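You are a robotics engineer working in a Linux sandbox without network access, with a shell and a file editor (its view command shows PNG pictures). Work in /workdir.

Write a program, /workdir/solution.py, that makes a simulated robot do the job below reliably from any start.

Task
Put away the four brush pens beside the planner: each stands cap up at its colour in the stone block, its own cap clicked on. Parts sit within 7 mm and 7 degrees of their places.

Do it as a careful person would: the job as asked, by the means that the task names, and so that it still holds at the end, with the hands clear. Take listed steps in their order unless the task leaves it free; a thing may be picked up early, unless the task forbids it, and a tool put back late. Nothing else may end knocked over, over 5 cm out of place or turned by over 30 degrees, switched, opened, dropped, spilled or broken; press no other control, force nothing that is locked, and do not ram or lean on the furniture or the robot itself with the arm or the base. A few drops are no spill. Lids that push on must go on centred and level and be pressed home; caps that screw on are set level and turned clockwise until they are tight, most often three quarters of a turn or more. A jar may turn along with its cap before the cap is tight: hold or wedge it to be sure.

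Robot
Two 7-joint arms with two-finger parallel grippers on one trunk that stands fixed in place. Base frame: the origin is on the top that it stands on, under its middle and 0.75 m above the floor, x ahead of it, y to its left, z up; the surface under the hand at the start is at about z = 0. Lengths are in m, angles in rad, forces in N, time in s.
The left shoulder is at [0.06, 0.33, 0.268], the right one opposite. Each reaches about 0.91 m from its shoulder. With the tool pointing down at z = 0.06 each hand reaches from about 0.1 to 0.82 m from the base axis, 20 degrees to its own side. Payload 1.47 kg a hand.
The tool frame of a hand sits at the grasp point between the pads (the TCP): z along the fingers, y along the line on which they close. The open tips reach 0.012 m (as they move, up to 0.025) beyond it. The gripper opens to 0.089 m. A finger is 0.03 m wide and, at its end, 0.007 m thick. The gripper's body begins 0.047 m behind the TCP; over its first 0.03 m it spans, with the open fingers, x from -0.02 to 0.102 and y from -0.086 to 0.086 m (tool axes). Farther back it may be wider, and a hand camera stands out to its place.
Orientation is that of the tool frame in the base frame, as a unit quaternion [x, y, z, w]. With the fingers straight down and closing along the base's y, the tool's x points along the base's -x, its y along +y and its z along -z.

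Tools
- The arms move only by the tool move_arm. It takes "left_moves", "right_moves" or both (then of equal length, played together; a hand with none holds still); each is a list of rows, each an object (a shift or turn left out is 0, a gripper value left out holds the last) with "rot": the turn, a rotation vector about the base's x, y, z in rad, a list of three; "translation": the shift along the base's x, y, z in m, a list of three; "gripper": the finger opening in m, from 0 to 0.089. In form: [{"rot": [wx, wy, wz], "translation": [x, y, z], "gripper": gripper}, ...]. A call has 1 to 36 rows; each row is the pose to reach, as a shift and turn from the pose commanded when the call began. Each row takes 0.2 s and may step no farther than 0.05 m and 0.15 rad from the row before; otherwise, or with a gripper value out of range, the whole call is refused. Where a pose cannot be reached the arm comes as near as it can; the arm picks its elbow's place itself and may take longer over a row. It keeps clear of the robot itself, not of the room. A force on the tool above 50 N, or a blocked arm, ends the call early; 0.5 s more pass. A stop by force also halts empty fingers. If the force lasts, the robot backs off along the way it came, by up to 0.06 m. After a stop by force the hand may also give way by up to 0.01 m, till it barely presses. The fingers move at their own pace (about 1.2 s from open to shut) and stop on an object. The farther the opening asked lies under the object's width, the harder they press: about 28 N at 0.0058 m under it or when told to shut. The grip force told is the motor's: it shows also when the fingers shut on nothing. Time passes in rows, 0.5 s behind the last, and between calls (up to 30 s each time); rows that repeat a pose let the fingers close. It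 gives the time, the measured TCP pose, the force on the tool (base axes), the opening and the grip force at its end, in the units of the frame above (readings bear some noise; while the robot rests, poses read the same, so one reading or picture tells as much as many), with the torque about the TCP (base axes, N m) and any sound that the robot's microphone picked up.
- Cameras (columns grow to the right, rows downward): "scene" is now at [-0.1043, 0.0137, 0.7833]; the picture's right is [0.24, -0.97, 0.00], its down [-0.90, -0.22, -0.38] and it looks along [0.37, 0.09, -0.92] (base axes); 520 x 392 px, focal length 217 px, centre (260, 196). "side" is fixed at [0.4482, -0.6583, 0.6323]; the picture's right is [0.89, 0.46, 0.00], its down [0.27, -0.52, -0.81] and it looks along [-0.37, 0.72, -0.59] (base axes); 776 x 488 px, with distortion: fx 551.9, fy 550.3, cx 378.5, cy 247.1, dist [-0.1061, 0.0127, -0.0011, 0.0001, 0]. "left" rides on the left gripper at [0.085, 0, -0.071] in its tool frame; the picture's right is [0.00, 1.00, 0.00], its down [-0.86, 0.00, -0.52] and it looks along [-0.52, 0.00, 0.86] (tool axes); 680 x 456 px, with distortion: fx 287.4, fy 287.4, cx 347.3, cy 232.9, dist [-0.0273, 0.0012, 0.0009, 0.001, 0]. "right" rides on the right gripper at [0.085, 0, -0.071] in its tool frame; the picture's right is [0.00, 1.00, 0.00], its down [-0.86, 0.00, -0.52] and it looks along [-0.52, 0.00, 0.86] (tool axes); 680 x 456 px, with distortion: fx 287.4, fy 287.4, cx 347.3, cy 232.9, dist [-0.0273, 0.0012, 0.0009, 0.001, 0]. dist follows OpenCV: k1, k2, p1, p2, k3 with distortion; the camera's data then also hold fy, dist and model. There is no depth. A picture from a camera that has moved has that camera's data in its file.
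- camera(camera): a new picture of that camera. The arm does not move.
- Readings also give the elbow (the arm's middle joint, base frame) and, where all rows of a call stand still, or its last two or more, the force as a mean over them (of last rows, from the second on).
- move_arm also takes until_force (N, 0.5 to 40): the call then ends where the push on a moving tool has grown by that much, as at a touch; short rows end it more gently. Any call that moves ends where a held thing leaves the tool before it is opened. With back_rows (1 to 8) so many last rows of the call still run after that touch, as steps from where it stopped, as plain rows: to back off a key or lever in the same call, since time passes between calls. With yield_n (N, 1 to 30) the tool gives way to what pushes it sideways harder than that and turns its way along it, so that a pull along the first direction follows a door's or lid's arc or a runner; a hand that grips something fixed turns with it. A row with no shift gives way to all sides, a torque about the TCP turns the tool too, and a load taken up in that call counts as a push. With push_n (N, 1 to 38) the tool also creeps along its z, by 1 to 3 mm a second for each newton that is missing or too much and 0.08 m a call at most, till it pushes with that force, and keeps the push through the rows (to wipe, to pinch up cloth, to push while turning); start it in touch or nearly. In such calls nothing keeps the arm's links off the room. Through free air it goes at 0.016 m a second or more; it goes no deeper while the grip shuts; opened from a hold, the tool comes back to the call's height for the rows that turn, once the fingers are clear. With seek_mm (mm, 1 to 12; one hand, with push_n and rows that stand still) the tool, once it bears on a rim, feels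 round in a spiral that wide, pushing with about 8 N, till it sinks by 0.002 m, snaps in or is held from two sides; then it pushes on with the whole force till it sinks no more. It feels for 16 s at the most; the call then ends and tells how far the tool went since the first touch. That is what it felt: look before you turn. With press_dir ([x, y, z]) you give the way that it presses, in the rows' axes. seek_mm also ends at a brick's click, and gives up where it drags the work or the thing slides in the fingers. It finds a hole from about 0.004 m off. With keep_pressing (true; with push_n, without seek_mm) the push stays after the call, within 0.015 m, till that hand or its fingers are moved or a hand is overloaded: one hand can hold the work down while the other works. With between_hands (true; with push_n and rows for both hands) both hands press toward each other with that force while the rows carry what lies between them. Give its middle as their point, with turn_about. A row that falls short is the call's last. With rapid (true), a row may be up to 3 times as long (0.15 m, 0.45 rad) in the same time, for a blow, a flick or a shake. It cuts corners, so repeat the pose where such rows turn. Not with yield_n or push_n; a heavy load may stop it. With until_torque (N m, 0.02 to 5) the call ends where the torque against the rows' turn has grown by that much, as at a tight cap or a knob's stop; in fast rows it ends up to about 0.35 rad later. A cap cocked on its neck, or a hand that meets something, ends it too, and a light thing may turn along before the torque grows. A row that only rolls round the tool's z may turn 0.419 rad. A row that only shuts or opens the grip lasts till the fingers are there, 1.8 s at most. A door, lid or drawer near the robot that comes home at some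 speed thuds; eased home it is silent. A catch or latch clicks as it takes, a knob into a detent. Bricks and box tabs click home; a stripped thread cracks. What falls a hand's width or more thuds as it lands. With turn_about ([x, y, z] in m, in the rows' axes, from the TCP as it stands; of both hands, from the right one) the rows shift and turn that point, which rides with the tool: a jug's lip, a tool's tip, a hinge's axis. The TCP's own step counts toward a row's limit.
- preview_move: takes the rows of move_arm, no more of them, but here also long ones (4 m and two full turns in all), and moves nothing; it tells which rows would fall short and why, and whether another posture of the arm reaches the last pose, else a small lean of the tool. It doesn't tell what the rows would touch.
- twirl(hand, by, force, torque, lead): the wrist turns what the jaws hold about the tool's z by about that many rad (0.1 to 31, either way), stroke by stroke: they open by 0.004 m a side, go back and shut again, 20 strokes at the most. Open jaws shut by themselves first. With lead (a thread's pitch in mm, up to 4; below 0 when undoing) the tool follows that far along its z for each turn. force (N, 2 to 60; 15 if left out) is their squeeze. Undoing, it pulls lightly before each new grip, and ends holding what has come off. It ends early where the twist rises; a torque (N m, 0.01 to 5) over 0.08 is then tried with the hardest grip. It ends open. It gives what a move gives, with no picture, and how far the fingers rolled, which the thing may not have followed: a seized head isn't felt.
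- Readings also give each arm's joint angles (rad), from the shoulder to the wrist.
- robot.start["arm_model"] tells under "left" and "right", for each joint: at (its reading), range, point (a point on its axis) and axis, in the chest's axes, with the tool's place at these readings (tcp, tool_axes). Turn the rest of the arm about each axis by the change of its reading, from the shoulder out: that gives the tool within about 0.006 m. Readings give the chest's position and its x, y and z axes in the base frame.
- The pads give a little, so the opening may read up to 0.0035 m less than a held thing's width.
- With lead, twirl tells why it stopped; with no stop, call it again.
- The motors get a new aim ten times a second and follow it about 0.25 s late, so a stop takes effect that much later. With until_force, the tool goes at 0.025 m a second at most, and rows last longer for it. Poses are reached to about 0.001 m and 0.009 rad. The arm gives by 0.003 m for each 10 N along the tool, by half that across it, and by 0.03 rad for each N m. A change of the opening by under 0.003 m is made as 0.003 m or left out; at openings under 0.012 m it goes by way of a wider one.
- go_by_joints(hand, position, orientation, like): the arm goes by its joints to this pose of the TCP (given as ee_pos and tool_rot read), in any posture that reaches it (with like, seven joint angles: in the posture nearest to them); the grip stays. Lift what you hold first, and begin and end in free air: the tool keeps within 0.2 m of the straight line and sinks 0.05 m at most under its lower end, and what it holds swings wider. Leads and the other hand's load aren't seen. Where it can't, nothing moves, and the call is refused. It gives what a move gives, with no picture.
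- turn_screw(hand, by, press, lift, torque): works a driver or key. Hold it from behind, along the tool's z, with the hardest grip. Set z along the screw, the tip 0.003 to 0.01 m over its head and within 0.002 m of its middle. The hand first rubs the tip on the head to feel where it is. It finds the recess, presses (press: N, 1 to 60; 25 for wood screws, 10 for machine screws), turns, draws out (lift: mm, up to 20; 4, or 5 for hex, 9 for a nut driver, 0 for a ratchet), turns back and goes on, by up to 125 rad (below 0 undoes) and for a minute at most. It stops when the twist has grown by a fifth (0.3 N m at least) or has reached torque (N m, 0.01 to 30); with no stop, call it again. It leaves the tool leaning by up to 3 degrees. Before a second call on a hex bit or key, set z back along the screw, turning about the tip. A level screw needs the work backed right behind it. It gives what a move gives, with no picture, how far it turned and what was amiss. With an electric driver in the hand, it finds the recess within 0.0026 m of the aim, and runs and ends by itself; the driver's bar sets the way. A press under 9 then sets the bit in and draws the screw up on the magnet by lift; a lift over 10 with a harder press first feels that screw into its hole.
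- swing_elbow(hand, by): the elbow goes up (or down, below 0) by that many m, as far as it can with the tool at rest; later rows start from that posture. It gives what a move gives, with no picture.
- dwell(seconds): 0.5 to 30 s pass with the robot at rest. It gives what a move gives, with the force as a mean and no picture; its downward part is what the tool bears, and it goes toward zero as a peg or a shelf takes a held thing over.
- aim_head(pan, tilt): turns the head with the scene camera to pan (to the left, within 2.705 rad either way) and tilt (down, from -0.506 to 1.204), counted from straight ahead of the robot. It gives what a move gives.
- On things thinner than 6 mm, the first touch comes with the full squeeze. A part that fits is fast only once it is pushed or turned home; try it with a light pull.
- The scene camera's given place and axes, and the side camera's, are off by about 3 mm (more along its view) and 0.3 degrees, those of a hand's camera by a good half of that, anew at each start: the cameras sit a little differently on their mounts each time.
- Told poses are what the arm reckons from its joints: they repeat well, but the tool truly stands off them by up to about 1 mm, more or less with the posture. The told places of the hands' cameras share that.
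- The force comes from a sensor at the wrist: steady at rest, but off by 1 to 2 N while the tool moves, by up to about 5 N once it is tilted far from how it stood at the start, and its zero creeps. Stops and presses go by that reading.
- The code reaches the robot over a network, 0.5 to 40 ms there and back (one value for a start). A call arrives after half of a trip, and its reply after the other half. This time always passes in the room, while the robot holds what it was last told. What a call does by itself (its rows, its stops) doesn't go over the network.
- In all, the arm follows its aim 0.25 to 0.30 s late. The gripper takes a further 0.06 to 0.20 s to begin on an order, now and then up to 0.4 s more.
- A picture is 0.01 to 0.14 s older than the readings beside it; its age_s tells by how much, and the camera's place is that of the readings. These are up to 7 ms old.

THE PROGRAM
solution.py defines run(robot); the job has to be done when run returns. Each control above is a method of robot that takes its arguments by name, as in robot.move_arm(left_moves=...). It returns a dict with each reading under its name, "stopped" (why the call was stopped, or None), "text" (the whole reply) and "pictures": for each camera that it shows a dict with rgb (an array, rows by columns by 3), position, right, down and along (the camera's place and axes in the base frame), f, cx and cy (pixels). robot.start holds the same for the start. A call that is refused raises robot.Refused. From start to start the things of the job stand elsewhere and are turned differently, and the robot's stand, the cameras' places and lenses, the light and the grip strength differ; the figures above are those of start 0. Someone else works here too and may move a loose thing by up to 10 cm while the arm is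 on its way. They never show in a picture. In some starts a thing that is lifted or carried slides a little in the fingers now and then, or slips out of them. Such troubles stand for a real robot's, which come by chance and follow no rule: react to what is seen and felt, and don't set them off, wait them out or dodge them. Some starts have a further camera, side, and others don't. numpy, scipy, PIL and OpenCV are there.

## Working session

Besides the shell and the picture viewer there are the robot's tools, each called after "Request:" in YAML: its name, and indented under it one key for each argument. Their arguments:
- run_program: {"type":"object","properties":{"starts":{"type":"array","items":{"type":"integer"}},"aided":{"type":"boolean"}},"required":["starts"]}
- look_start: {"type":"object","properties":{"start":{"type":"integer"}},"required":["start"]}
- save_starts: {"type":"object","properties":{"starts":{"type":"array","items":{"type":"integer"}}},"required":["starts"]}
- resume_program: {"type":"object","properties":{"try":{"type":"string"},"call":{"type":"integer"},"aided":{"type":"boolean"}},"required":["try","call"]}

Start 0 reads:
time: 0.0
left_ee_pos: [0.4674, 0.2698, 0.2793]
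left_tool_rot: [0.0, 1.0, -0.001, 0.001]
left_wrist_force: [0.0, 0.0, 0.0]
left_moment: [0.0, 0.0, 0.0]
left_width: 0.0887
left_grip_force: 0.0
left_joint angles: [1.321, -0.461, -0.993, 2.112, -0.394, 1.314, -2.656]
left_elbow: [0.0769, 0.442, 0.5429]
right_ee_pos: [0.4392, -0.1459, 0.2908]
right_tool_rot: [0.0, 1.0, 0.0, 0.0]
right_wrist_force: [0.0, 0.0, 0.0]
right_moment: [0.0, 0.0, 0.0]
right_width: 0.0887
right_grip_force: 0.1
right_joint angles: [1.454, -0.321, -0.88, 2.058, -0.255, 1.3, -2.471]
right_elbow: [0.093, -0.395, 0.5571]
chest position: [-0.0, 0.0001, 0.268]
chest axes: [[1.0, -0.0002, 0.0], [0.0002, 1.0, 0.0], [0.0, 0.0, 1.0]]
head pan, tilt: [0.241, 1.182]
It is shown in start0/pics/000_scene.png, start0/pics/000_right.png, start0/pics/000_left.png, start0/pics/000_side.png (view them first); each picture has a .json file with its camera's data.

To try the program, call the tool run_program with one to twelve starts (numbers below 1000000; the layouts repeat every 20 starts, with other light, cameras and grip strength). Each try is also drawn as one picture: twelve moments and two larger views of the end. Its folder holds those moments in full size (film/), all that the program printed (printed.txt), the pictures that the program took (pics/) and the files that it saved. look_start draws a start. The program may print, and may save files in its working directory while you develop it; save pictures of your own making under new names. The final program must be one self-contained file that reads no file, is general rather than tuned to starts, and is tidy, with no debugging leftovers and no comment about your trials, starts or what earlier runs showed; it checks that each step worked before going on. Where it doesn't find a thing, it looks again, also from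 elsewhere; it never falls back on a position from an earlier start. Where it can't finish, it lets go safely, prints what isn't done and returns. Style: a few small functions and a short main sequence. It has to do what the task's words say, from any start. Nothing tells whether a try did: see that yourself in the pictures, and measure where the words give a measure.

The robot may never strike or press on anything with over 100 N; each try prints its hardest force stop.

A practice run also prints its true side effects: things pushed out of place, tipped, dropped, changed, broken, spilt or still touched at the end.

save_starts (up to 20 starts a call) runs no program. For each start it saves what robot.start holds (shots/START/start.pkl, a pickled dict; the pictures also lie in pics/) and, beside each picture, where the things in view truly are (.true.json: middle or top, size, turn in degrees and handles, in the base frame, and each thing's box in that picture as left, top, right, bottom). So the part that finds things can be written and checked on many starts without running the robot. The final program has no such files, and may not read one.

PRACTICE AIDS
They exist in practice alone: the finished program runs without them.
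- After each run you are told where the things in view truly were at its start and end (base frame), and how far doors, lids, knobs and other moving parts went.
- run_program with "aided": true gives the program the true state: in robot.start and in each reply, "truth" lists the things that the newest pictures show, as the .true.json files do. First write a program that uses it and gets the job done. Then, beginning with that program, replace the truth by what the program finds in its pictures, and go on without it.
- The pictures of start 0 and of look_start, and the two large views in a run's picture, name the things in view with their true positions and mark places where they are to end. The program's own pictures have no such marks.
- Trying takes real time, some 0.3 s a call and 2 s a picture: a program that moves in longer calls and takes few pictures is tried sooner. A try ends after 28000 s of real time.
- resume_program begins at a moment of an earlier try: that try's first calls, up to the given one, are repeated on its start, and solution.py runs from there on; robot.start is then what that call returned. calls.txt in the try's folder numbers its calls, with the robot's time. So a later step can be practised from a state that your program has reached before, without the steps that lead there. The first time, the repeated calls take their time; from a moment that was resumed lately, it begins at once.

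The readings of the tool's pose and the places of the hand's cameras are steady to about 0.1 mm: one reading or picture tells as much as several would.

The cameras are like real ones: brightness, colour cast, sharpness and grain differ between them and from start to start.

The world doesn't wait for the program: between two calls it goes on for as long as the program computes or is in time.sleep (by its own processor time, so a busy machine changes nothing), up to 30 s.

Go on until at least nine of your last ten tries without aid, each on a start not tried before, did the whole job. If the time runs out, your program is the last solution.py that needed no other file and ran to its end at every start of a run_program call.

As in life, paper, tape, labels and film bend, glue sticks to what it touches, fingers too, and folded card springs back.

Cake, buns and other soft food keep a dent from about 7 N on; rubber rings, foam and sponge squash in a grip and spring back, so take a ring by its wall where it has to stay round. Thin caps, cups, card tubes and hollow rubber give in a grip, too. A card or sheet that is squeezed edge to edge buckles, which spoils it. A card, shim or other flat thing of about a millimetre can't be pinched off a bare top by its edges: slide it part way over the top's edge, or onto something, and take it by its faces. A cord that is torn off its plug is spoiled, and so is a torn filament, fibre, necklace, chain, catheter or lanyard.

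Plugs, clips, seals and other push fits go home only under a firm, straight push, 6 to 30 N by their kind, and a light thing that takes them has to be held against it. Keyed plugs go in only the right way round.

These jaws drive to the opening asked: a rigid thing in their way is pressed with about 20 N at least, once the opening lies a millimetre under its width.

```bash
cd /workdir; ls -laR . | head -50; cat start0/pics/*.json; nproc; python3 --version
```

```text
.:
total 16
drwxr-xr-x  4 agent agent 4096 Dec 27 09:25 .
drwxr-xr-x 22 root  root  4096 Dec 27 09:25 ..
drwxr-xr-x  2 agent agent 4096 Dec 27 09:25 pics
drwxr-xr-x  3 agent agent 4096 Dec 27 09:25 start0

./pics:
total 8
drwxr-xr-x 2 agent agent 4096 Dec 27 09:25 .
drwxr-xr-x 4 agent agent 4096 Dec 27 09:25 ..

./start0:
total 12
drwxr-xr-x 3 agent agent 4096 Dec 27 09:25 .
drwxr-xr-x 4 agent agent 4096 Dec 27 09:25 ..
drwxr-xr-x 2 agent agent 4096 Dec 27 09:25 pics

./start0/pics:
total 1816
drwxr-xr-x 2 agent agent   4096 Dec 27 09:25 .
drwxr-xr-x 3 agent agent   4096 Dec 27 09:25 ..
-rw-r--r-- 1 agent agent    272 Jan  1  1970 000_left.json
-rw-r--r-- 1 agent agent 444688 Jan  1  1970 000_left.png
-rw-r--r-- 1 agent agent    269 Jan  1  1970 000_right.json
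-rw-r--r-- 1 agent agent 401839 Jan  1  1970 000_right.png
-rw-r--r-- 1 agent agent    198 Jan  1  1970 000_scene.json
-rw-r--r-- 1 agent agent 350444 Jan  1  1970 000_scene.png
-rw-r--r-- 1 agent agent    274 Jan  1  1970 000_side.json
-rw-r--r-- 1 agent agent 627585 Jan  1  1970 000_side.png
{"position": [0.3819, 0.2708, 0.3504], "right": [0.0016, 1.0, -0.0023], "down": [0.854, -0.0002, 0.5202], "along": [0.5202, -0.0028, -0.854], "f": 287.4, "cx": 347.3, "cy": 232.9, "fy": 287.4, "dist": [-0.0273, 0.0012, 0.0009, 0.001, 0], "model": "radial", "age_s": 0.101}{"position": [0.3544, -0.1439, 0.3608], "right": [0.0007, 1.0, 0.0004], "down": [0.855, -0.0009, 0.5188], "along": [0.5188, -0.0, -0.855], "f": 287.4, "cx": 347.3, "cy": 232.9, "fy": 287.4, "dist": [-0.0273, 0.0012, 0.0009, 0.001, 0], "model": "radial", "age_s": 0.095}{"position": [-0.1043, 0.0137, 0.7833], "right": [0.2381, -0.9713, 0.0], "down": [-0.8983, -0.2202, -0.3802], "along": [0.3692, 0.0905, -0.9249], "f": 217.4, "cx": 260.0, "cy": 196.0, "age_s": 0.09}{"position": [0.4482, -0.6583, 0.6323], "right": [0.8873, 0.4613, 0.0], "down": [0.2724, -0.524, -0.807], "along": [-0.3722, 0.716, -0.5906], "f": 551.9, "cx": 378.5, "cy": 247.1, "fy": 550.3, "dist": [-0.1061, 0.0127, -0.0011, 0.0001, 0], "model": "radial", "age_s": 0.082}2
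Python 3.13.15
```

View /workdir/start0/pics/000_scene.png

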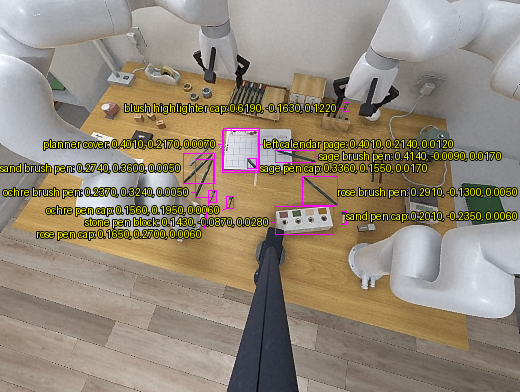

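View /workdir/start0/pics/000_right.png

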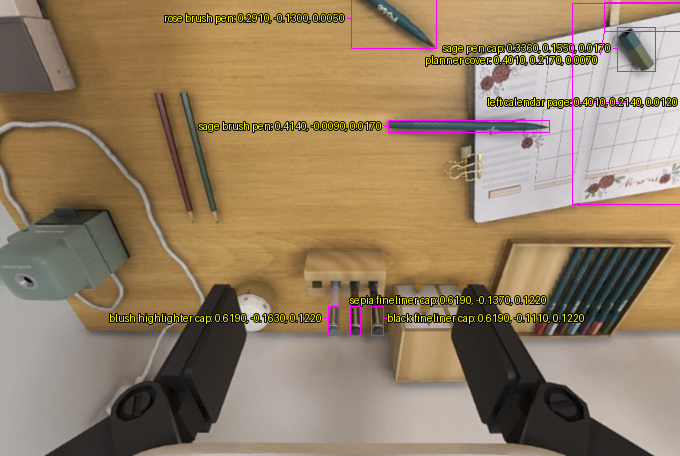

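View /workdir/start0/pics/000_left.png

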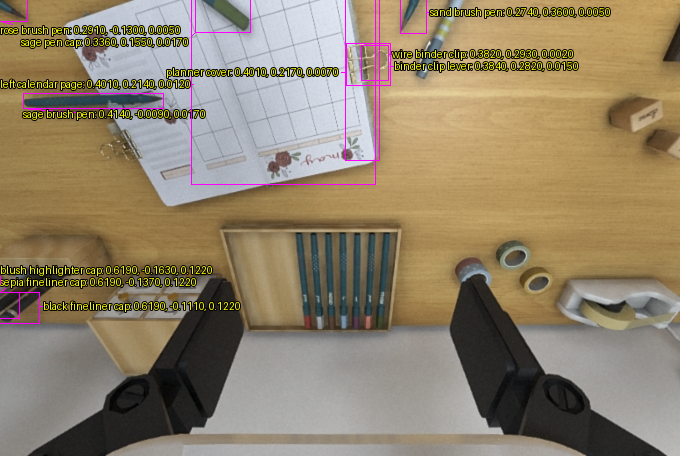

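View /workdir/start0/pics/000_side.png

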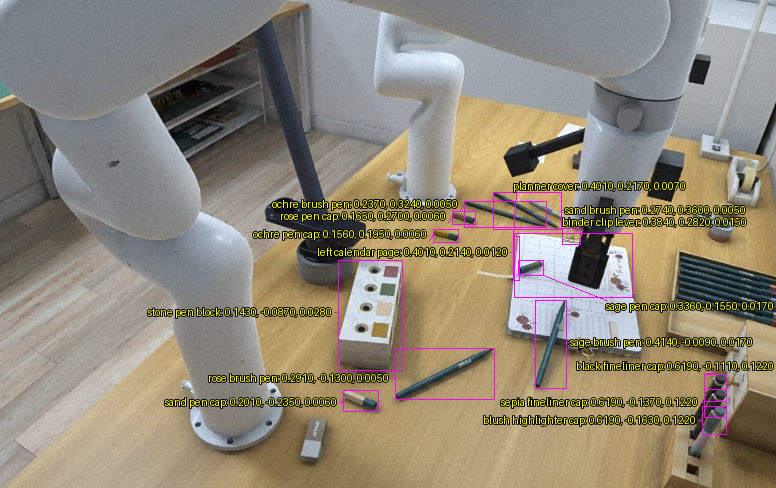

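Request:
save_starts:
  starts: [0,1,2,3,4,5,6,7,8,9,10,11,12,13,14,15,16,17,18,19]

```text
shots/0: start.pkl, pics/000_scene.true.json, pics/000_right.true.json, pics/000_left.true.json, pics/000_side.true.json
shots/1: start.pkl, pics/000_scene.true.json, pics/000_right.true.json, pics/000_left.true.json, pics/000_side.true.json
shots/2: start.pkl, pics/000_scene.true.json, pics/000_right.true.json, pics/000_left.true.json, pics/000_side.true.json
shots/3: start.pkl, pics/000_scene.true.json, pics/000_right.true.json, pics/000_left.true.json, pics/000_side.true.json
shots/4: start.pkl, pics/000_scene.true.json, pics/000_right.true.json, pics/000_left.true.json, pics/000_side.true.json
shots/5: start.pkl, pics/000_scene.true.json, pics/000_right.true.json, pics/000_left.true.json, pics/000_side.true.json
shots/6: start.pkl, pics/000_scene.true.json, pics/000_right.true.json, pics/000_left.true.json, pics/000_side.true.json
shots/7: start.pkl, pics/000_scene.true.json, pics/000_right.true.json, pics/000_left.true.json, pics/000_side.true.json
shots/8: start.pkl, pics/000_scene.true.json, pics/000_right.true.json, pics/000_left.true.json, pics/000_side.true.json
shots/9: start.pkl, pics/000_scene.true.json, pics/000_right.true.json, pics/000_left.true.json, pics/000_side.true.json
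shots/10: start.pkl, pics/000_scene.true.json, pics/000_right.true.json, pics/000_left.true.json, pics/000_side.true.json
shots/11: start.pkl, pics/000_scene.true.json, pics/000_right.true.json, pics/000_left.true.json, pics/000_side.true.json
shots/12: start.pkl, pics/000_scene.true.json, pics/000_right.true.json, pics/000_left.true.json, pics/000_side.true.json
shots/13: start.pkl, pics/000_scene.true.json, pics/000_right.true.json, pics/000_left.true.json, pics/000_side.true.json
shots/14: start.pkl, pics/000_scene.true.json, pics/000_right.true.json, pics/000_left.true.json, pics/000_side.true.json
shots/15: start.pkl, pics/000_scene.true.json, pics/000_right.true.json, pics/000_left.true.json, pics/000_side.true.json
shots/16: start.pkl, pics/000_scene.true.json, pics/000_right.true.json, pics/000_left.true.json, pics/000_side.true.json
shots/17: start.pkl, pics/000_scene.true.json, pics/000_right.true.json, pics/000_left.true.json, pics/000_side.true.json
shots/18: start.pkl, pics/000_scene.true.json, pics/000_right.true.json, pics/000_left.true.json, pics/000_side.true.json
shots/19: start.pkl, pics/000_scene.true.json, pics/000_right.true.json, pics/000_left.true.json, pics/000_side.true.json
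```

Request:
look_start:
  start: 1

```text
time: 0.0
left_ee_pos: [0.4354, 0.1582, 0.2879]
left_tool_rot: [0.0, 1.0, -0.001, 0.001]
left_wrist_force: [0.0, 0.0, 0.0]
left_moment: [0.0, 0.0, 0.0]
left_width: 0.0888
left_grip_force: 0.0
left_joint angles: [0.693, -0.23, -0.239, 2.103, -0.056, 1.26, -2.663]
left_elbow: [0.0551, 0.3512, 0.5651]
right_ee_pos: [0.3973, -0.2374, 0.3421]
right_tool_rot: [0.0, 1.0, 0.0, 0.0]
right_wrist_force: [0.0, 0.0, 0.0]
right_moment: [0.0, 0.0, 0.0]
right_width: 0.0888
right_grip_force: 0.2
right_joint angles: [1.339, -0.675, -0.747, 2.108, -0.438, 1.566, -2.426]
right_elbow: [0.0591, -0.4869, 0.521]
chest position: [-0.0, -0.0, 0.268]
chest axes: [[1.0, -0.0002, 0.0], [0.0002, 1.0, 0.0], [0.0, 0.0, 1.0]]
head pan, tilt: [-0.075, 1.117]
pictures: runs/002_start1/pics/000_scene.png, runs/002_start1/pics/000_right.png, runs/002_start1/pics/000_left.png, runs/002_start1/pics/000_side.png
```

```bash
cd /workdir; python3 -c "
import json,pickle
for c in ['scene','side','left','right']:
    print(c); d=json.load(open(f'shots/0/pics/000_{c}.true.json'))
    if isinstance(d,dict):
        for k,v in d.items(): print(k,v)
    else:
        for v in d: print(v)
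s=pickle.load(open('shots/0/start.pkl','rb'))
for k,v in s.items():
    if k!='pictures': print(k,':',v)
for k,v in s['pictures'].items(): print(k,{a:(b if a!='rgb' else b.shape) for a,b in v.items()})
"; ls -R shots/0 runs
```

```text
scene
time_s 0.0
things [{'name': 'stone pen block', 'centre': [0.143, -0.087, 0.028], 'size': [0.19, 0.072, 0.056], 'yaw': 110.0, 'tilt': 0, 'foot_top_z': [0.0, 0.056], 'box': [275, 206, 333, 234]}, {'name': 'ochre brush pen', 'centre': [0.237, 0.324, 0.005], 'size': [0.01, 0.01, 0.179], 'yaw': -93.0, 'tilt': 90, 'foot_top_z': [0.0, 0.01], 'box': [195, 159, 213, 197]}, {'name': 'sand brush pen', 'centre': [0.274, 0.36, 0.005], 'size': [0.01, 0.01, 0.179], 'yaw': -114.0, 'tilt': 90, 'foot_top_z': [0.0, 0.01], 'box': [183, 153, 214, 183]}, {'name': 'sage brush pen', 'centre': [0.414, -0.009, 0.017], 'size': [0.01, 0.01, 0.179], 'yaw': 6.0, 'tilt': 82, 'foot_top_z': [-0.002, 0.037], 'box': [275, 150, 315, 162]}, {'name': 'rose brush pen', 'centre': [0.291, -0.13, 0.005], 'size': [0.01, 0.01, 0.179], 'yaw': 149.0, 'tilt': 90, 'foot_top_z': [0.0, 0.01], 'box': [302, 176, 337, 205]}, {'name': 'ochre pen cap', 'centre': [0.156, 0.195, 0.006], 'size': [0.014, 0.012, 0.048], 'yaw': -90.0, 'tilt': 91, 'foot_top_z': [0.0, 0.012], 'box': [226, 196, 233, 208]}, {'name': 'sand pen cap', 'centre': [0.201, -0.235, 0.006], 'size': [0.014, 0.012, 0.048], 'yaw': -90.0, 'tilt': 91, 'foot_top_z': [0.0, 0.012], 'box': [341, 211, 346, 224]}, {'name': 'sage pen cap', 'centre': [0.336, 0.155, 0.017], 'size': [0.014, 0.012, 0.048], 'yaw': 143.0, 'tilt': 90, 'foot_top_z': [0.011, 0.024], 'box': [247, 158, 256, 168]}, {'name': 'rose pen cap', 'centre': [0.165, 0.27, 0.006], 'size': [0.014, 0.012, 0.048], 'yaw': -95.0, 'tilt': 91, 'foot_top_z': [0.0, 0.012], 'box':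 [208, 190, 216, 202]}, {'name': 'sepia fineliner cap', 'centre': [0.619, -0.137, 0.122], 'size': [0.014, 0.011, 0.036], 'yaw': 0.0, 'tilt': 0, 'foot_top_z': [0.104, 0.14]}, {'name': 'blush highlighter cap', 'centre': [0.619, -0.163, 0.122], 'size': [0.014, 0.011, 0.036], 'yaw': 0.0, 'tilt': 0, 'foot_top_z': [0.104, 0.14], 'box': [343, 102, 349, 111]}, {'name': 'black fineliner cap', 'centre': [0.619, -0.111, 0.122], 'size': [0.014, 0.011, 0.036], 'yaw': 0.0, 'tilt': 0, 'foot_top_z': [0.104, 0.14]}, {'name': 'binder clip lever', 'centre': [0.384, 0.282, 0.015], 'handles': [[0.38, 0.306, 0.018]], 'moves': 'turns', 'axis': [-0.99, -0.17, 0.0], 'pivot': [0.383, 0.291, 0.008], 'now': 32.4, 'shut_open': [0.0, 67.0]}, {'name': 'left calendar page', 'centre': [0.401, 0.214, 0.012], 'corners': [[0.516, 0.168, 0.009], [0.485, 0.302, 0.014], [0.288, 0.259, 0.014], [0.315, 0.124, 0.009]], 'top_z': 0.014, 'own_corners': [[0.288, 0.259, 0.014], [0.315, 0.124, 0.009], [0.516, 0.168, 0.009], [0.485, 0.302, 0.014]], 'lies_open': 1.0, 'box': [223, 128, 259, 170]}, {'name': 'planner cover', 'centre': [0.401, 0.217, 0.007], 'handles': [[0.327, 0.273, 0.008]], 'moves': 'turns', 'axis': [-0.98, -0.21, 0.0], 'pivot': [0.416, 0.146, 0.012], 'now': 177.9, 'shut_open': [0.0, 180.0], 'box': [222, 130, 258, 172]}, {'name': 'wire binder clip', 'centre': [0.382, 0.293, 0.002], 'size': [0.043, 0.034, 0.004], 'yaw': 100.0, 'tilt': 1, 'foot_top_z': [0.0, 0.004]}]
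side
time_s 0.0
things [{'name': 'stone pen block', 'centre': [0.143, -0.087, 0.028], 'size': [0.19, 0.072, 0.056], 'yaw': 110.0, 'tilt': 0, 'foot_top_z': [0.0, 0.056], 'box': [338, 260, 402, 370]}, {'name': 'ochre brush pen', 'centre': [0.237, 0.324, 0.005], 'size': [0.01, 0.01, 0.179], 'yaw': -93.0, 'tilt': 90, 'foot_top_z': [0.0, 0.01], 'box': [464, 201, 546, 227]}, {'name': 'sand brush pen', 'centre': [0.274, 0.36, 0.005], 'size': [0.01, 0.01, 0.179], 'yaw': -114.0, 'tilt': 90, 'foot_top_z': [0.0, 0.01], 'box': [493, 192, 561, 229]}, {'name': 'sage brush pen', 'centre': [0.414, -0.009, 0.017], 'size': [0.01, 0.01, 0.179], 'yaw': 6.0, 'tilt': 82, 'foot_top_z': [-0.002, 0.037], 'box': [535, 300, 566, 388]}, {'name': 'rose brush pen', 'centre': [0.291, -0.13, 0.005], 'size': [0.01, 0.01, 0.179], 'yaw': 149.0, 'tilt': 90, 'foot_top_z': [0.0, 0.01], 'box': [395, 348, 494, 399]}, {'name': 'ochre pen cap', 'centre': [0.156, 0.195, 0.006], 'size': [0.014, 0.012, 0.048], 'yaw': -90.0, 'tilt': 91, 'foot_top_z': [0.0, 0.012], 'box': [433, 229, 458, 242]}, {'name': 'sand pen cap', 'centre': [0.201, -0.235, 0.006], 'size': [0.014, 0.012, 0.048], 'yaw': -90.0, 'tilt': 91, 'foot_top_z': [0.0, 0.012], 'box': [343, 390, 378, 411]}, {'name': 'sage pen cap', 'centre': [0.336, 0.155, 0.017], 'size': [0.014, 0.012, 0.048], 'yaw': 143.0, 'tilt': 90, 'foot_top_z': [0.011, 0.024], 'box': [518, 260, 543, 275]}, {'name': 'rose pen cap', 'centre': [0.165, 0.27, 0.006], 'size': [0.014, 0.012, 0.048], 'yaw': -95.0, 'tilt': 91, 'foot_top_z': [0.0, 0.012], 'box': [452, 211, 475, 224]}, {'name': 'sepia fineliner cap', 'centre': [0.619, -0.137, 0.122], 'size': [0.014, 0.011, 0.036], 'yaw': 0.0, 'tilt': 0, 'foot_top_z': [0.104, 0.14], 'box': [704, 389, 726, 417]}, {'name': 'blush highlighter cap', 'centre':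 [0.619, -0.163, 0.122], 'size': [0.014, 0.011, 0.036], 'yaw': 0.0, 'tilt': 0, 'foot_top_z': [0.104, 0.14], 'box': [702, 406, 726, 434]}, {'name': 'black fineliner cap', 'centre': [0.619, -0.111, 0.122], 'size': [0.014, 0.011, 0.036], 'yaw': 0.0, 'tilt': 0, 'foot_top_z': [0.104, 0.14], 'box': [704, 374, 726, 401]}, {'name': 'binder clip lever', 'centre': [0.384, 0.282, 0.015], 'handles': [[0.38, 0.306, 0.018]], 'moves': 'turns', 'axis': [-0.99, -0.17, 0.0], 'pivot': [0.383, 0.291, 0.008], 'now': 32.4, 'shut_open': [0.0, 67.0], 'box': [562, 228, 580, 244]}, {'name': 'left calendar page', 'centre': [0.401, 0.214, 0.012], 'corners': [[0.516, 0.168, 0.009], [0.485, 0.302, 0.014], [0.288, 0.259, 0.014], [0.315, 0.124, 0.009]], 'top_z': 0.014, 'own_corners': [[0.288, 0.259, 0.014], [0.315, 0.124, 0.009], [0.516, 0.168, 0.009], [0.485, 0.302, 0.014]], 'lies_open': 1.0, 'box': [514, 233, 632, 297]}, {'name': 'planner cover', 'centre': [0.401, 0.217, 0.007], 'handles': [[0.327, 0.273, 0.008]], 'moves': 'turns', 'axis': [-0.98, -0.21, 0.0], 'pivot': [0.416, 0.146, 0.012], 'now': 177.9, 'shut_open': [0.0, 180.0], 'box': [513, 236, 519, 280]}, {'name': 'wire binder clip', 'centre': [0.382, 0.293, 0.002], 'size': [0.043, 0.034, 0.004], 'yaw': 100.0, 'tilt': 1, 'foot_top_z': [0.0, 0.004]}]
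left
time_s 0.0
things [{'name': 'stone pen block', 'centre': [0.143, -0.087, 0.028], 'size': [0.19, 0.072, 0.056], 'yaw': 110.0, 'tilt': 0, 'foot_top_z': [0.0, 0.056]}, {'name': 'ochre brush pen', 'centre': [0.237, 0.324, 0.005], 'size': [0.01, 0.01, 0.179], 'yaw': -93.0, 'tilt': 90, 'foot_top_z': [0.0, 0.01]}, {'name': 'sand brush pen', 'centre': [0.274, 0.36, 0.005], 'size': [0.01, 0.01, 0.179], 'yaw': -114.0, 'tilt': 90, 'foot_top_z': [0.0, 0.01], 'box': [400, -11, 426, 33]}, {'name': 'sage brush pen', 'centre': [0.414, -0.009, 0.017], 'size': [0.01, 0.01, 0.179], 'yaw': 6.0, 'tilt': 82, 'foot_top_z': [-0.002, 0.037], 'box': [23, 93, 163, 108]}, {'name': 'rose brush pen', 'centre': [0.291, -0.13, 0.005], 'size': [0.01, 0.01, 0.179], 'yaw': 149.0, 'tilt': 90, 'foot_top_z': [0.0, 0.01], 'box': [-2, -2, 27, 21]}, {'name': 'ochre pen cap', 'centre': [0.156, 0.195, 0.006], 'size': [0.014, 0.012, 0.048], 'yaw': -90.0, 'tilt': 91, 'foot_top_z': [0.0, 0.012]}, {'name': 'sand pen cap', 'centre': [0.201, -0.235, 0.006], 'size': [0.014, 0.012, 0.048], 'yaw': -90.0, 'tilt': 91, 'foot_top_z': [0.0, 0.012]}, {'name': 'sage pen cap', 'centre': [0.336, 0.155, 0.017], 'size': [0.014, 0.012, 0.048], 'yaw': 143.0, 'tilt': 90, 'foot_top_z': [0.011, 0.024], 'box': [195, -10, 250, 32]}, {'name': 'rose pen cap', 'centre': [0.165, 0.27, 0.006], 'size': [0.014, 0.012, 0.048], 'yaw': -95.0, 'tilt': 91, 'foot_top_z': [0.0, 0.012]}, {'name': 'sepia fineliner cap', 'centre': [0.619, -0.137, 0.122], 'size': [0.014, 0.011, 0.036], 'yaw': 0.0, 'tilt': 0, 'foot_top_z': [0.104, 0.14], 'box': [-8, 292, 19, 318]}, {'name': 'blush highlighter cap', 'centre': [0.619, -0.163, 0.122], 'size': [0.014, 0.011, 0.036], 'yaw': 0.0, 'tilt': 0, 'foot_top_z': [0.104, 0.14], 'box': [-8, 292, -1, 302]}, {'name': 'black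 fineliner cap', 'centre': [0.619, -0.111, 0.122], 'size': [0.014, 0.011, 0.036], 'yaw': 0.0, 'tilt': 0, 'foot_top_z': [0.104, 0.14], 'box': [-1, 292, 39, 323]}, {'name': 'binder clip lever', 'centre': [0.384, 0.282, 0.015], 'handles': [[0.38, 0.306, 0.018]], 'moves': 'turns', 'axis': [-0.99, -0.17, 0.0], 'pivot': [0.383, 0.291, 0.008], 'now': 32.4, 'shut_open': [0.0, 67.0], 'box': [346, 43, 390, 85]}, {'name': 'left calendar page', 'centre': [0.401, 0.214, 0.012], 'corners': [[0.516, 0.168, 0.009], [0.485, 0.302, 0.014], [0.288, 0.259, 0.014], [0.315, 0.124, 0.009]], 'top_z': 0.014, 'own_corners': [[0.288, 0.259, 0.014], [0.315, 0.124, 0.009], [0.516, 0.168, 0.009], [0.485, 0.302, 0.014]], 'lies_open': 1.0, 'box': [191, -11, 375, 184]}, {'name': 'planner cover', 'centre': [0.401, 0.217, 0.007], 'handles': [[0.327, 0.273, 0.008]], 'moves': 'turns', 'axis': [-0.98, -0.21, 0.0], 'pivot': [0.416, 0.146, 0.012], 'now': 177.9, 'shut_open': [0.0, 180.0], 'box': [345, -11, 379, 160]}, {'name': 'wire binder clip', 'centre': [0.382, 0.293, 0.002], 'size': [0.043, 0.034, 0.004], 'yaw': 100.0, 'tilt': 1, 'foot_top_z': [0.0, 0.004], 'box': [361, 45, 388, 80]}]
right
time_s 0.0
things [{'name': 'stone pen block', 'centre': [0.143, -0.087, 0.028], 'size': [0.19, 0.072, 0.056], 'yaw': 110.0, 'tilt': 0, 'foot_top_z': [0.0, 0.056]}, {'name': 'ochre brush pen', 'centre': [0.237, 0.324, 0.005], 'size': [0.01, 0.01, 0.179], 'yaw': -93.0, 'tilt': 90, 'foot_top_z': [0.0, 0.01]}, {'name': 'sand brush pen', 'centre': [0.274, 0.36, 0.005], 'size': [0.01, 0.01, 0.179], 'yaw': -114.0, 'tilt': 90, 'foot_top_z': [0.0, 0.01]}, {'name': 'sage brush pen', 'centre': [0.414, -0.009, 0.017], 'size': [0.01, 0.01, 0.179], 'yaw': 6.0, 'tilt': 82, 'foot_top_z': [-0.002, 0.037], 'box': [388, 120, 549, 132]}, {'name':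 'rose brush pen', 'centre': [0.291, -0.13, 0.005], 'size': [0.01, 0.01, 0.179], 'yaw': 149.0, 'tilt': 90, 'foot_top_z': [0.0, 0.01], 'box': [351, -11, 436, 48]}, {'name': 'ochre pen cap', 'centre': [0.156, 0.195, 0.006], 'size': [0.014, 0.012, 0.048], 'yaw': -90.0, 'tilt': 91, 'foot_top_z': [0.0, 0.012]}, {'name': 'sand pen cap', 'centre': [0.201, -0.235, 0.006], 'size': [0.014, 0.012, 0.048], 'yaw': -90.0, 'tilt': 91, 'foot_top_z': [0.0, 0.012]}, {'name': 'sage pen cap', 'centre': [0.336, 0.155, 0.017], 'size': [0.014, 0.012, 0.048], 'yaw': 143.0, 'tilt': 90, 'foot_top_z': [0.011, 0.024], 'box': [617, 27, 655, 71]}, {'name': 'rose pen cap', 'centre': [0.165, 0.27, 0.006], 'size': [0.014, 0.012, 0.048], 'yaw': -95.0, 'tilt': 91, 'foot_top_z': [0.0, 0.012]}, {'name': 'sepia fineliner cap', 'centre': [0.619, -0.137, 0.122], 'size': [0.014, 0.011, 0.036], 'yaw': 0.0, 'tilt': 0, 'foot_top_z': [0.104, 0.14], 'box': [350, 306, 360, 335]}, {'name': 'blush highlighter cap', 'centre': [0.619, -0.163, 0.122], 'size': [0.014, 0.011, 0.036], 'yaw': 0.0, 'tilt': 0, 'foot_top_z': [0.104, 0.14], 'box': [328, 306, 339, 335]}, {'name': 'black fineliner cap', 'centre': [0.619, -0.111, 0.122], 'size': [0.014, 0.011, 0.036], 'yaw': 0.0, 'tilt': 0, 'foot_top_z': [0.104, 0.14], 'box': [371, 306, 383, 335]}, {'name': 'binder clip lever', 'centre': [0.384, 0.282, 0.015], 'handles': [[0.38, 0.306, 0.018]], 'moves': 'turns', 'axis': [-0.99, -0.17, 0.0], 'pivot': [0.383, 0.291, 0.008], 'now': 32.4, 'shut_open': [0.0, 67.0]}, {'name': 'left calendar page', 'centre': [0.401, 0.214, 0.012], 'corners': [[0.516, 0.168, 0.009], [0.485, 0.302, 0.014], [0.288, 0.259, 0.014], [0.315, 0.124, 0.009]], 'top_z': 0.014, 'own_corners': [[0.288, 0.259, 0.014], [0.315, 0.124, 0.009], [0.516, 0.168, 0.009], [0.485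, 0.302, 0.014]], 'lies_open': 1.0, 'box': [572, 3, 705, 204]}, {'name': 'planner cover', 'centre': [0.401, 0.217, 0.007], 'handles': [[0.327, 0.273, 0.008]], 'moves': 'turns', 'axis': [-0.98, -0.21, 0.0], 'pivot': [0.416, 0.146, 0.012], 'now': 177.9, 'shut_open': [0.0, 180.0], 'box': [604, 2, 700, 31]}, {'name': 'wire binder clip', 'centre': [0.382, 0.293, 0.002], 'size': [0.043, 0.034, 0.004], 'yaw': 100.0, 'tilt': 1, 'foot_top_z': [0.0, 0.004]}]
stopped : None
text : time: 0.0
left_ee_pos: [0.4674, 0.2698, 0.2793]
left_tool_rot: [0.0, 1.0, -0.001, 0.001]
left_wrist_force: [0.0, 0.0, 0.0]
left_moment: [0.0, 0.0, 0.0]
left_width: 0.0887
left_grip_force: 0.0
left_joint angles: [1.321, -0.461, -0.993, 2.112, -0.394, 1.314, -2.656]
left_elbow: [0.0769, 0.442, 0.5429]
right_ee_pos: [0.4392, -0.1459, 0.2908]
right_tool_rot: [0.0, 1.0, 0.0, 0.0]
right_wrist_force: [0.0, 0.0, 0.0]
right_moment: [0.0, 0.0, 0.0]
right_width: 0.0887
right_grip_force: 0.1
right_joint angles: [1.454, -0.321, -0.88, 2.058, -0.255, 1.3, -2.471]
right_elbow: [0.093, -0.395, 0.5571]
chest position: [-0.0, 0.0001, 0.268]
chest axes: [[1.0, -0.0002, 0.0], [0.0002, 1.0, 0.0], [0.0, 0.0, 1.0]]
head pan, tilt: [0.241, 1.182]
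time : 0.0
left_ee_pos : [0.4674, 0.2698, 0.2793]
left_tool_rot : [0.0, 1.0, -0.001, 0.001]
left_wrist_force : [0.0, 0.0, 0.0]
left_moment : [0.0, 0.0, 0.0]
left_width : 0.0887
left_grip_force : 0.0
left_joint angles : [1.321, -0.461, -0.993, 2.112, -0.394, 1.314, -2.656]
left_elbow : [0.0769, 0.442, 0.5429]
right_ee_pos : [0.4392, -0.1459, 0.2908]
right_tool_rot : [0.0, 1.0, 0.0, 0.0]
right_wrist_force : [0.0, 0.0, 0.0]
right_moment : [0.0, 0.0, 0.0]
right_width : 0.0887
right_grip_force : 0.1
right_joint angles : [1.454, -0.321, -0.88, 2.058, -0.255, 1.3, -2.471]
right_elbow : [0.093, -0.395, 0.5571]
chest position : [-0.0, 0.0001, 0.268]
chest axes : [[1.0, -0.0002, 0.0], [0.0002, 1.0, 0.0], [0.0, 0.0, 1.0]]
head pan, tilt : [0.241, 1.182]
arm_model : {'left': {'at': [1.32156, -0.46164, -0.99274, 2.1115, -0.39427, 1.31353, -2.65691], 'range': [[-3.05433, 3.05433], [-2.02458, 2.05949], [-3.05433, 3.05433], [-0.05236, 3.15905], [-3.05433, 3.05433], [-1.65806, 3.10669], [-3.05433, 3.05433]], 'point': [[0.06, 0.33, 0.0], [0.06, 0.33, 0.0], [0.0278, 0.4565, 0.2624], [0.0768, 0.4424, 0.2751], [0.3998, 0.3058, 0.2579], [0.3998, 0.3058, 0.2579], [0.4671, 0.2701, 0.1611]], 'axis': [[0.0, 0.0, -1.0], [0.9691, 0.2466, 0.0], [0.1099, -0.4317, -0.8953], [0.3445, 0.8615, -0.3731], [-0.8559, 0.4515, 0.2523], [0.4663, 0.8846, -0.0014], [-0.0013, 0.0023, 1.0]], 'slides': [False, False, False, False, False, False, False], 'tcp': [0.4673, 0.2698, 0.0113], 'tool_axes': [[-1.0, 0.0004, -0.0013], [0.0004, 1.0, -0.0023], [0.0013, -0.0023, -1.0]]}, 'right': {'at': [1.45438, -0.32201, -0.87965, 2.05862, -0.25517, 1.30114, -2.47156], 'range': [[-3.05433, 3.05433], [-2.02458, 2.05949], [-3.05433, 3.05433], [-0.05236, 3.15905], [-3.05433, 3.05433], [-1.65806, 3.10669], [-3.05433, 3.05433]], 'point':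 [[0.06, -0.33, 0.0], [0.06, -0.33, 0.0], [0.0492, -0.4221, 0.278], [0.0931, -0.3952, 0.2886], [0.3796, -0.1931, 0.2696], [0.3796, -0.1931, 0.2696], [0.4392, -0.1459, 0.1726]], 'axis': [[0.0, 0.0, 1.0], [-0.9932, 0.1161, 0.0], [-0.0367, -0.3143, 0.9486], [-0.5482, 0.8, 0.2438], [0.7553, 0.5988, -0.2664], [-0.6211, 0.7837, 0.0005], [-0.0003, 0.0004, -1.0]], 'slides': [False, False, False, False, False, False, False], 'tcp': [0.4391, -0.1458, 0.0228], 'tool_axes': [[-1.0, -0.0001, 0.0003], [-0.0001, 1.0, 0.0004], [-0.0003, 0.0004, -1.0]]}}
scene {'position': array([-0.1043,  0.0137,  0.7833]), 'right': array([ 0.2381, -0.9713,  0.    ]), 'down': array([-0.8983, -0.2202, -0.3802]), 'along': array([ 0.3692,  0.0905, -0.9249]), 'f': 217.4, 'cx': 260.0, 'cy': 196.0, 'age_s': 0.09, 'rgb': (392, 520, 3)}
right {'position': array([ 0.3544, -0.1439,  0.3608]), 'right': array([7.e-04, 1.e+00, 4.e-04]), 'down': array([ 0.855 , -0.0009,  0.5188]), 'along': array([ 0.5188, -0.    , -0.855 ]), 'f': 287.4, 'cx': 347.3, 'cy': 232.9, 'fy': 287.4, 'dist': array([-0.0273,  0.0012,  0.0009,  0.001 ,  0.    ]), 'model': 'radial', 'age_s': 0.095, 'rgb': (456, 680, 3)}
left {'position': array([0.3819, 0.2708, 0.3504]), 'right': array([ 0.0016,  1.    , -0.0023]), 'down': array([ 8.540e-01, -2.000e-04,  5.202e-01]), 'along': array([ 0.5202, -0.0028, -0.854 ]), 'f': 287.4, 'cx': 347.3, 'cy': 232.9, 'fy': 287.4, 'dist': array([-0.0273,  0.0012,  0.0009,  0.001 ,  0.    ]), 'model': 'radial', 'age_s': 0.101, 'rgb': (456, 680, 3)}
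side {'position': array([ 0.4482, -0.6583,  0.6323]), 'right': array([0.8873, 0.4613, 0.    ]), 'down': array([ 0.2724, -0.524 , -0.807 ]), 'along': array([-0.3722,  0.716 , -0.5906]), 'f': 551.9, 'cx': 378.5, 'cy': 247.1, 'fy': 550.3, 'dist': array([-1.061e-01,  1.270e-02, -1.100e-03,  1.000e-04,  0.000e+00]), 'model': 'radial', 'age_s': 0.082, 'rgb': (488, 776, 3)}
runs:
002_start1

runs/002_start1:
pics

runs/002_start1/pics:
000_left.json
000_left.png
000_right.json
000_right.png
000_scene.json
000_scene.png
000_side.json
000_side.png

shots/0:
pics
start.pkl

shots/0/pics:
000_left.json
000_left.png
000_left.true.json
000_right.json
000_right.png
000_right.true.json
000_scene.json
000_scene.png
000_scene.true.json
000_side.json
000_side.png
000_side.true.json
```

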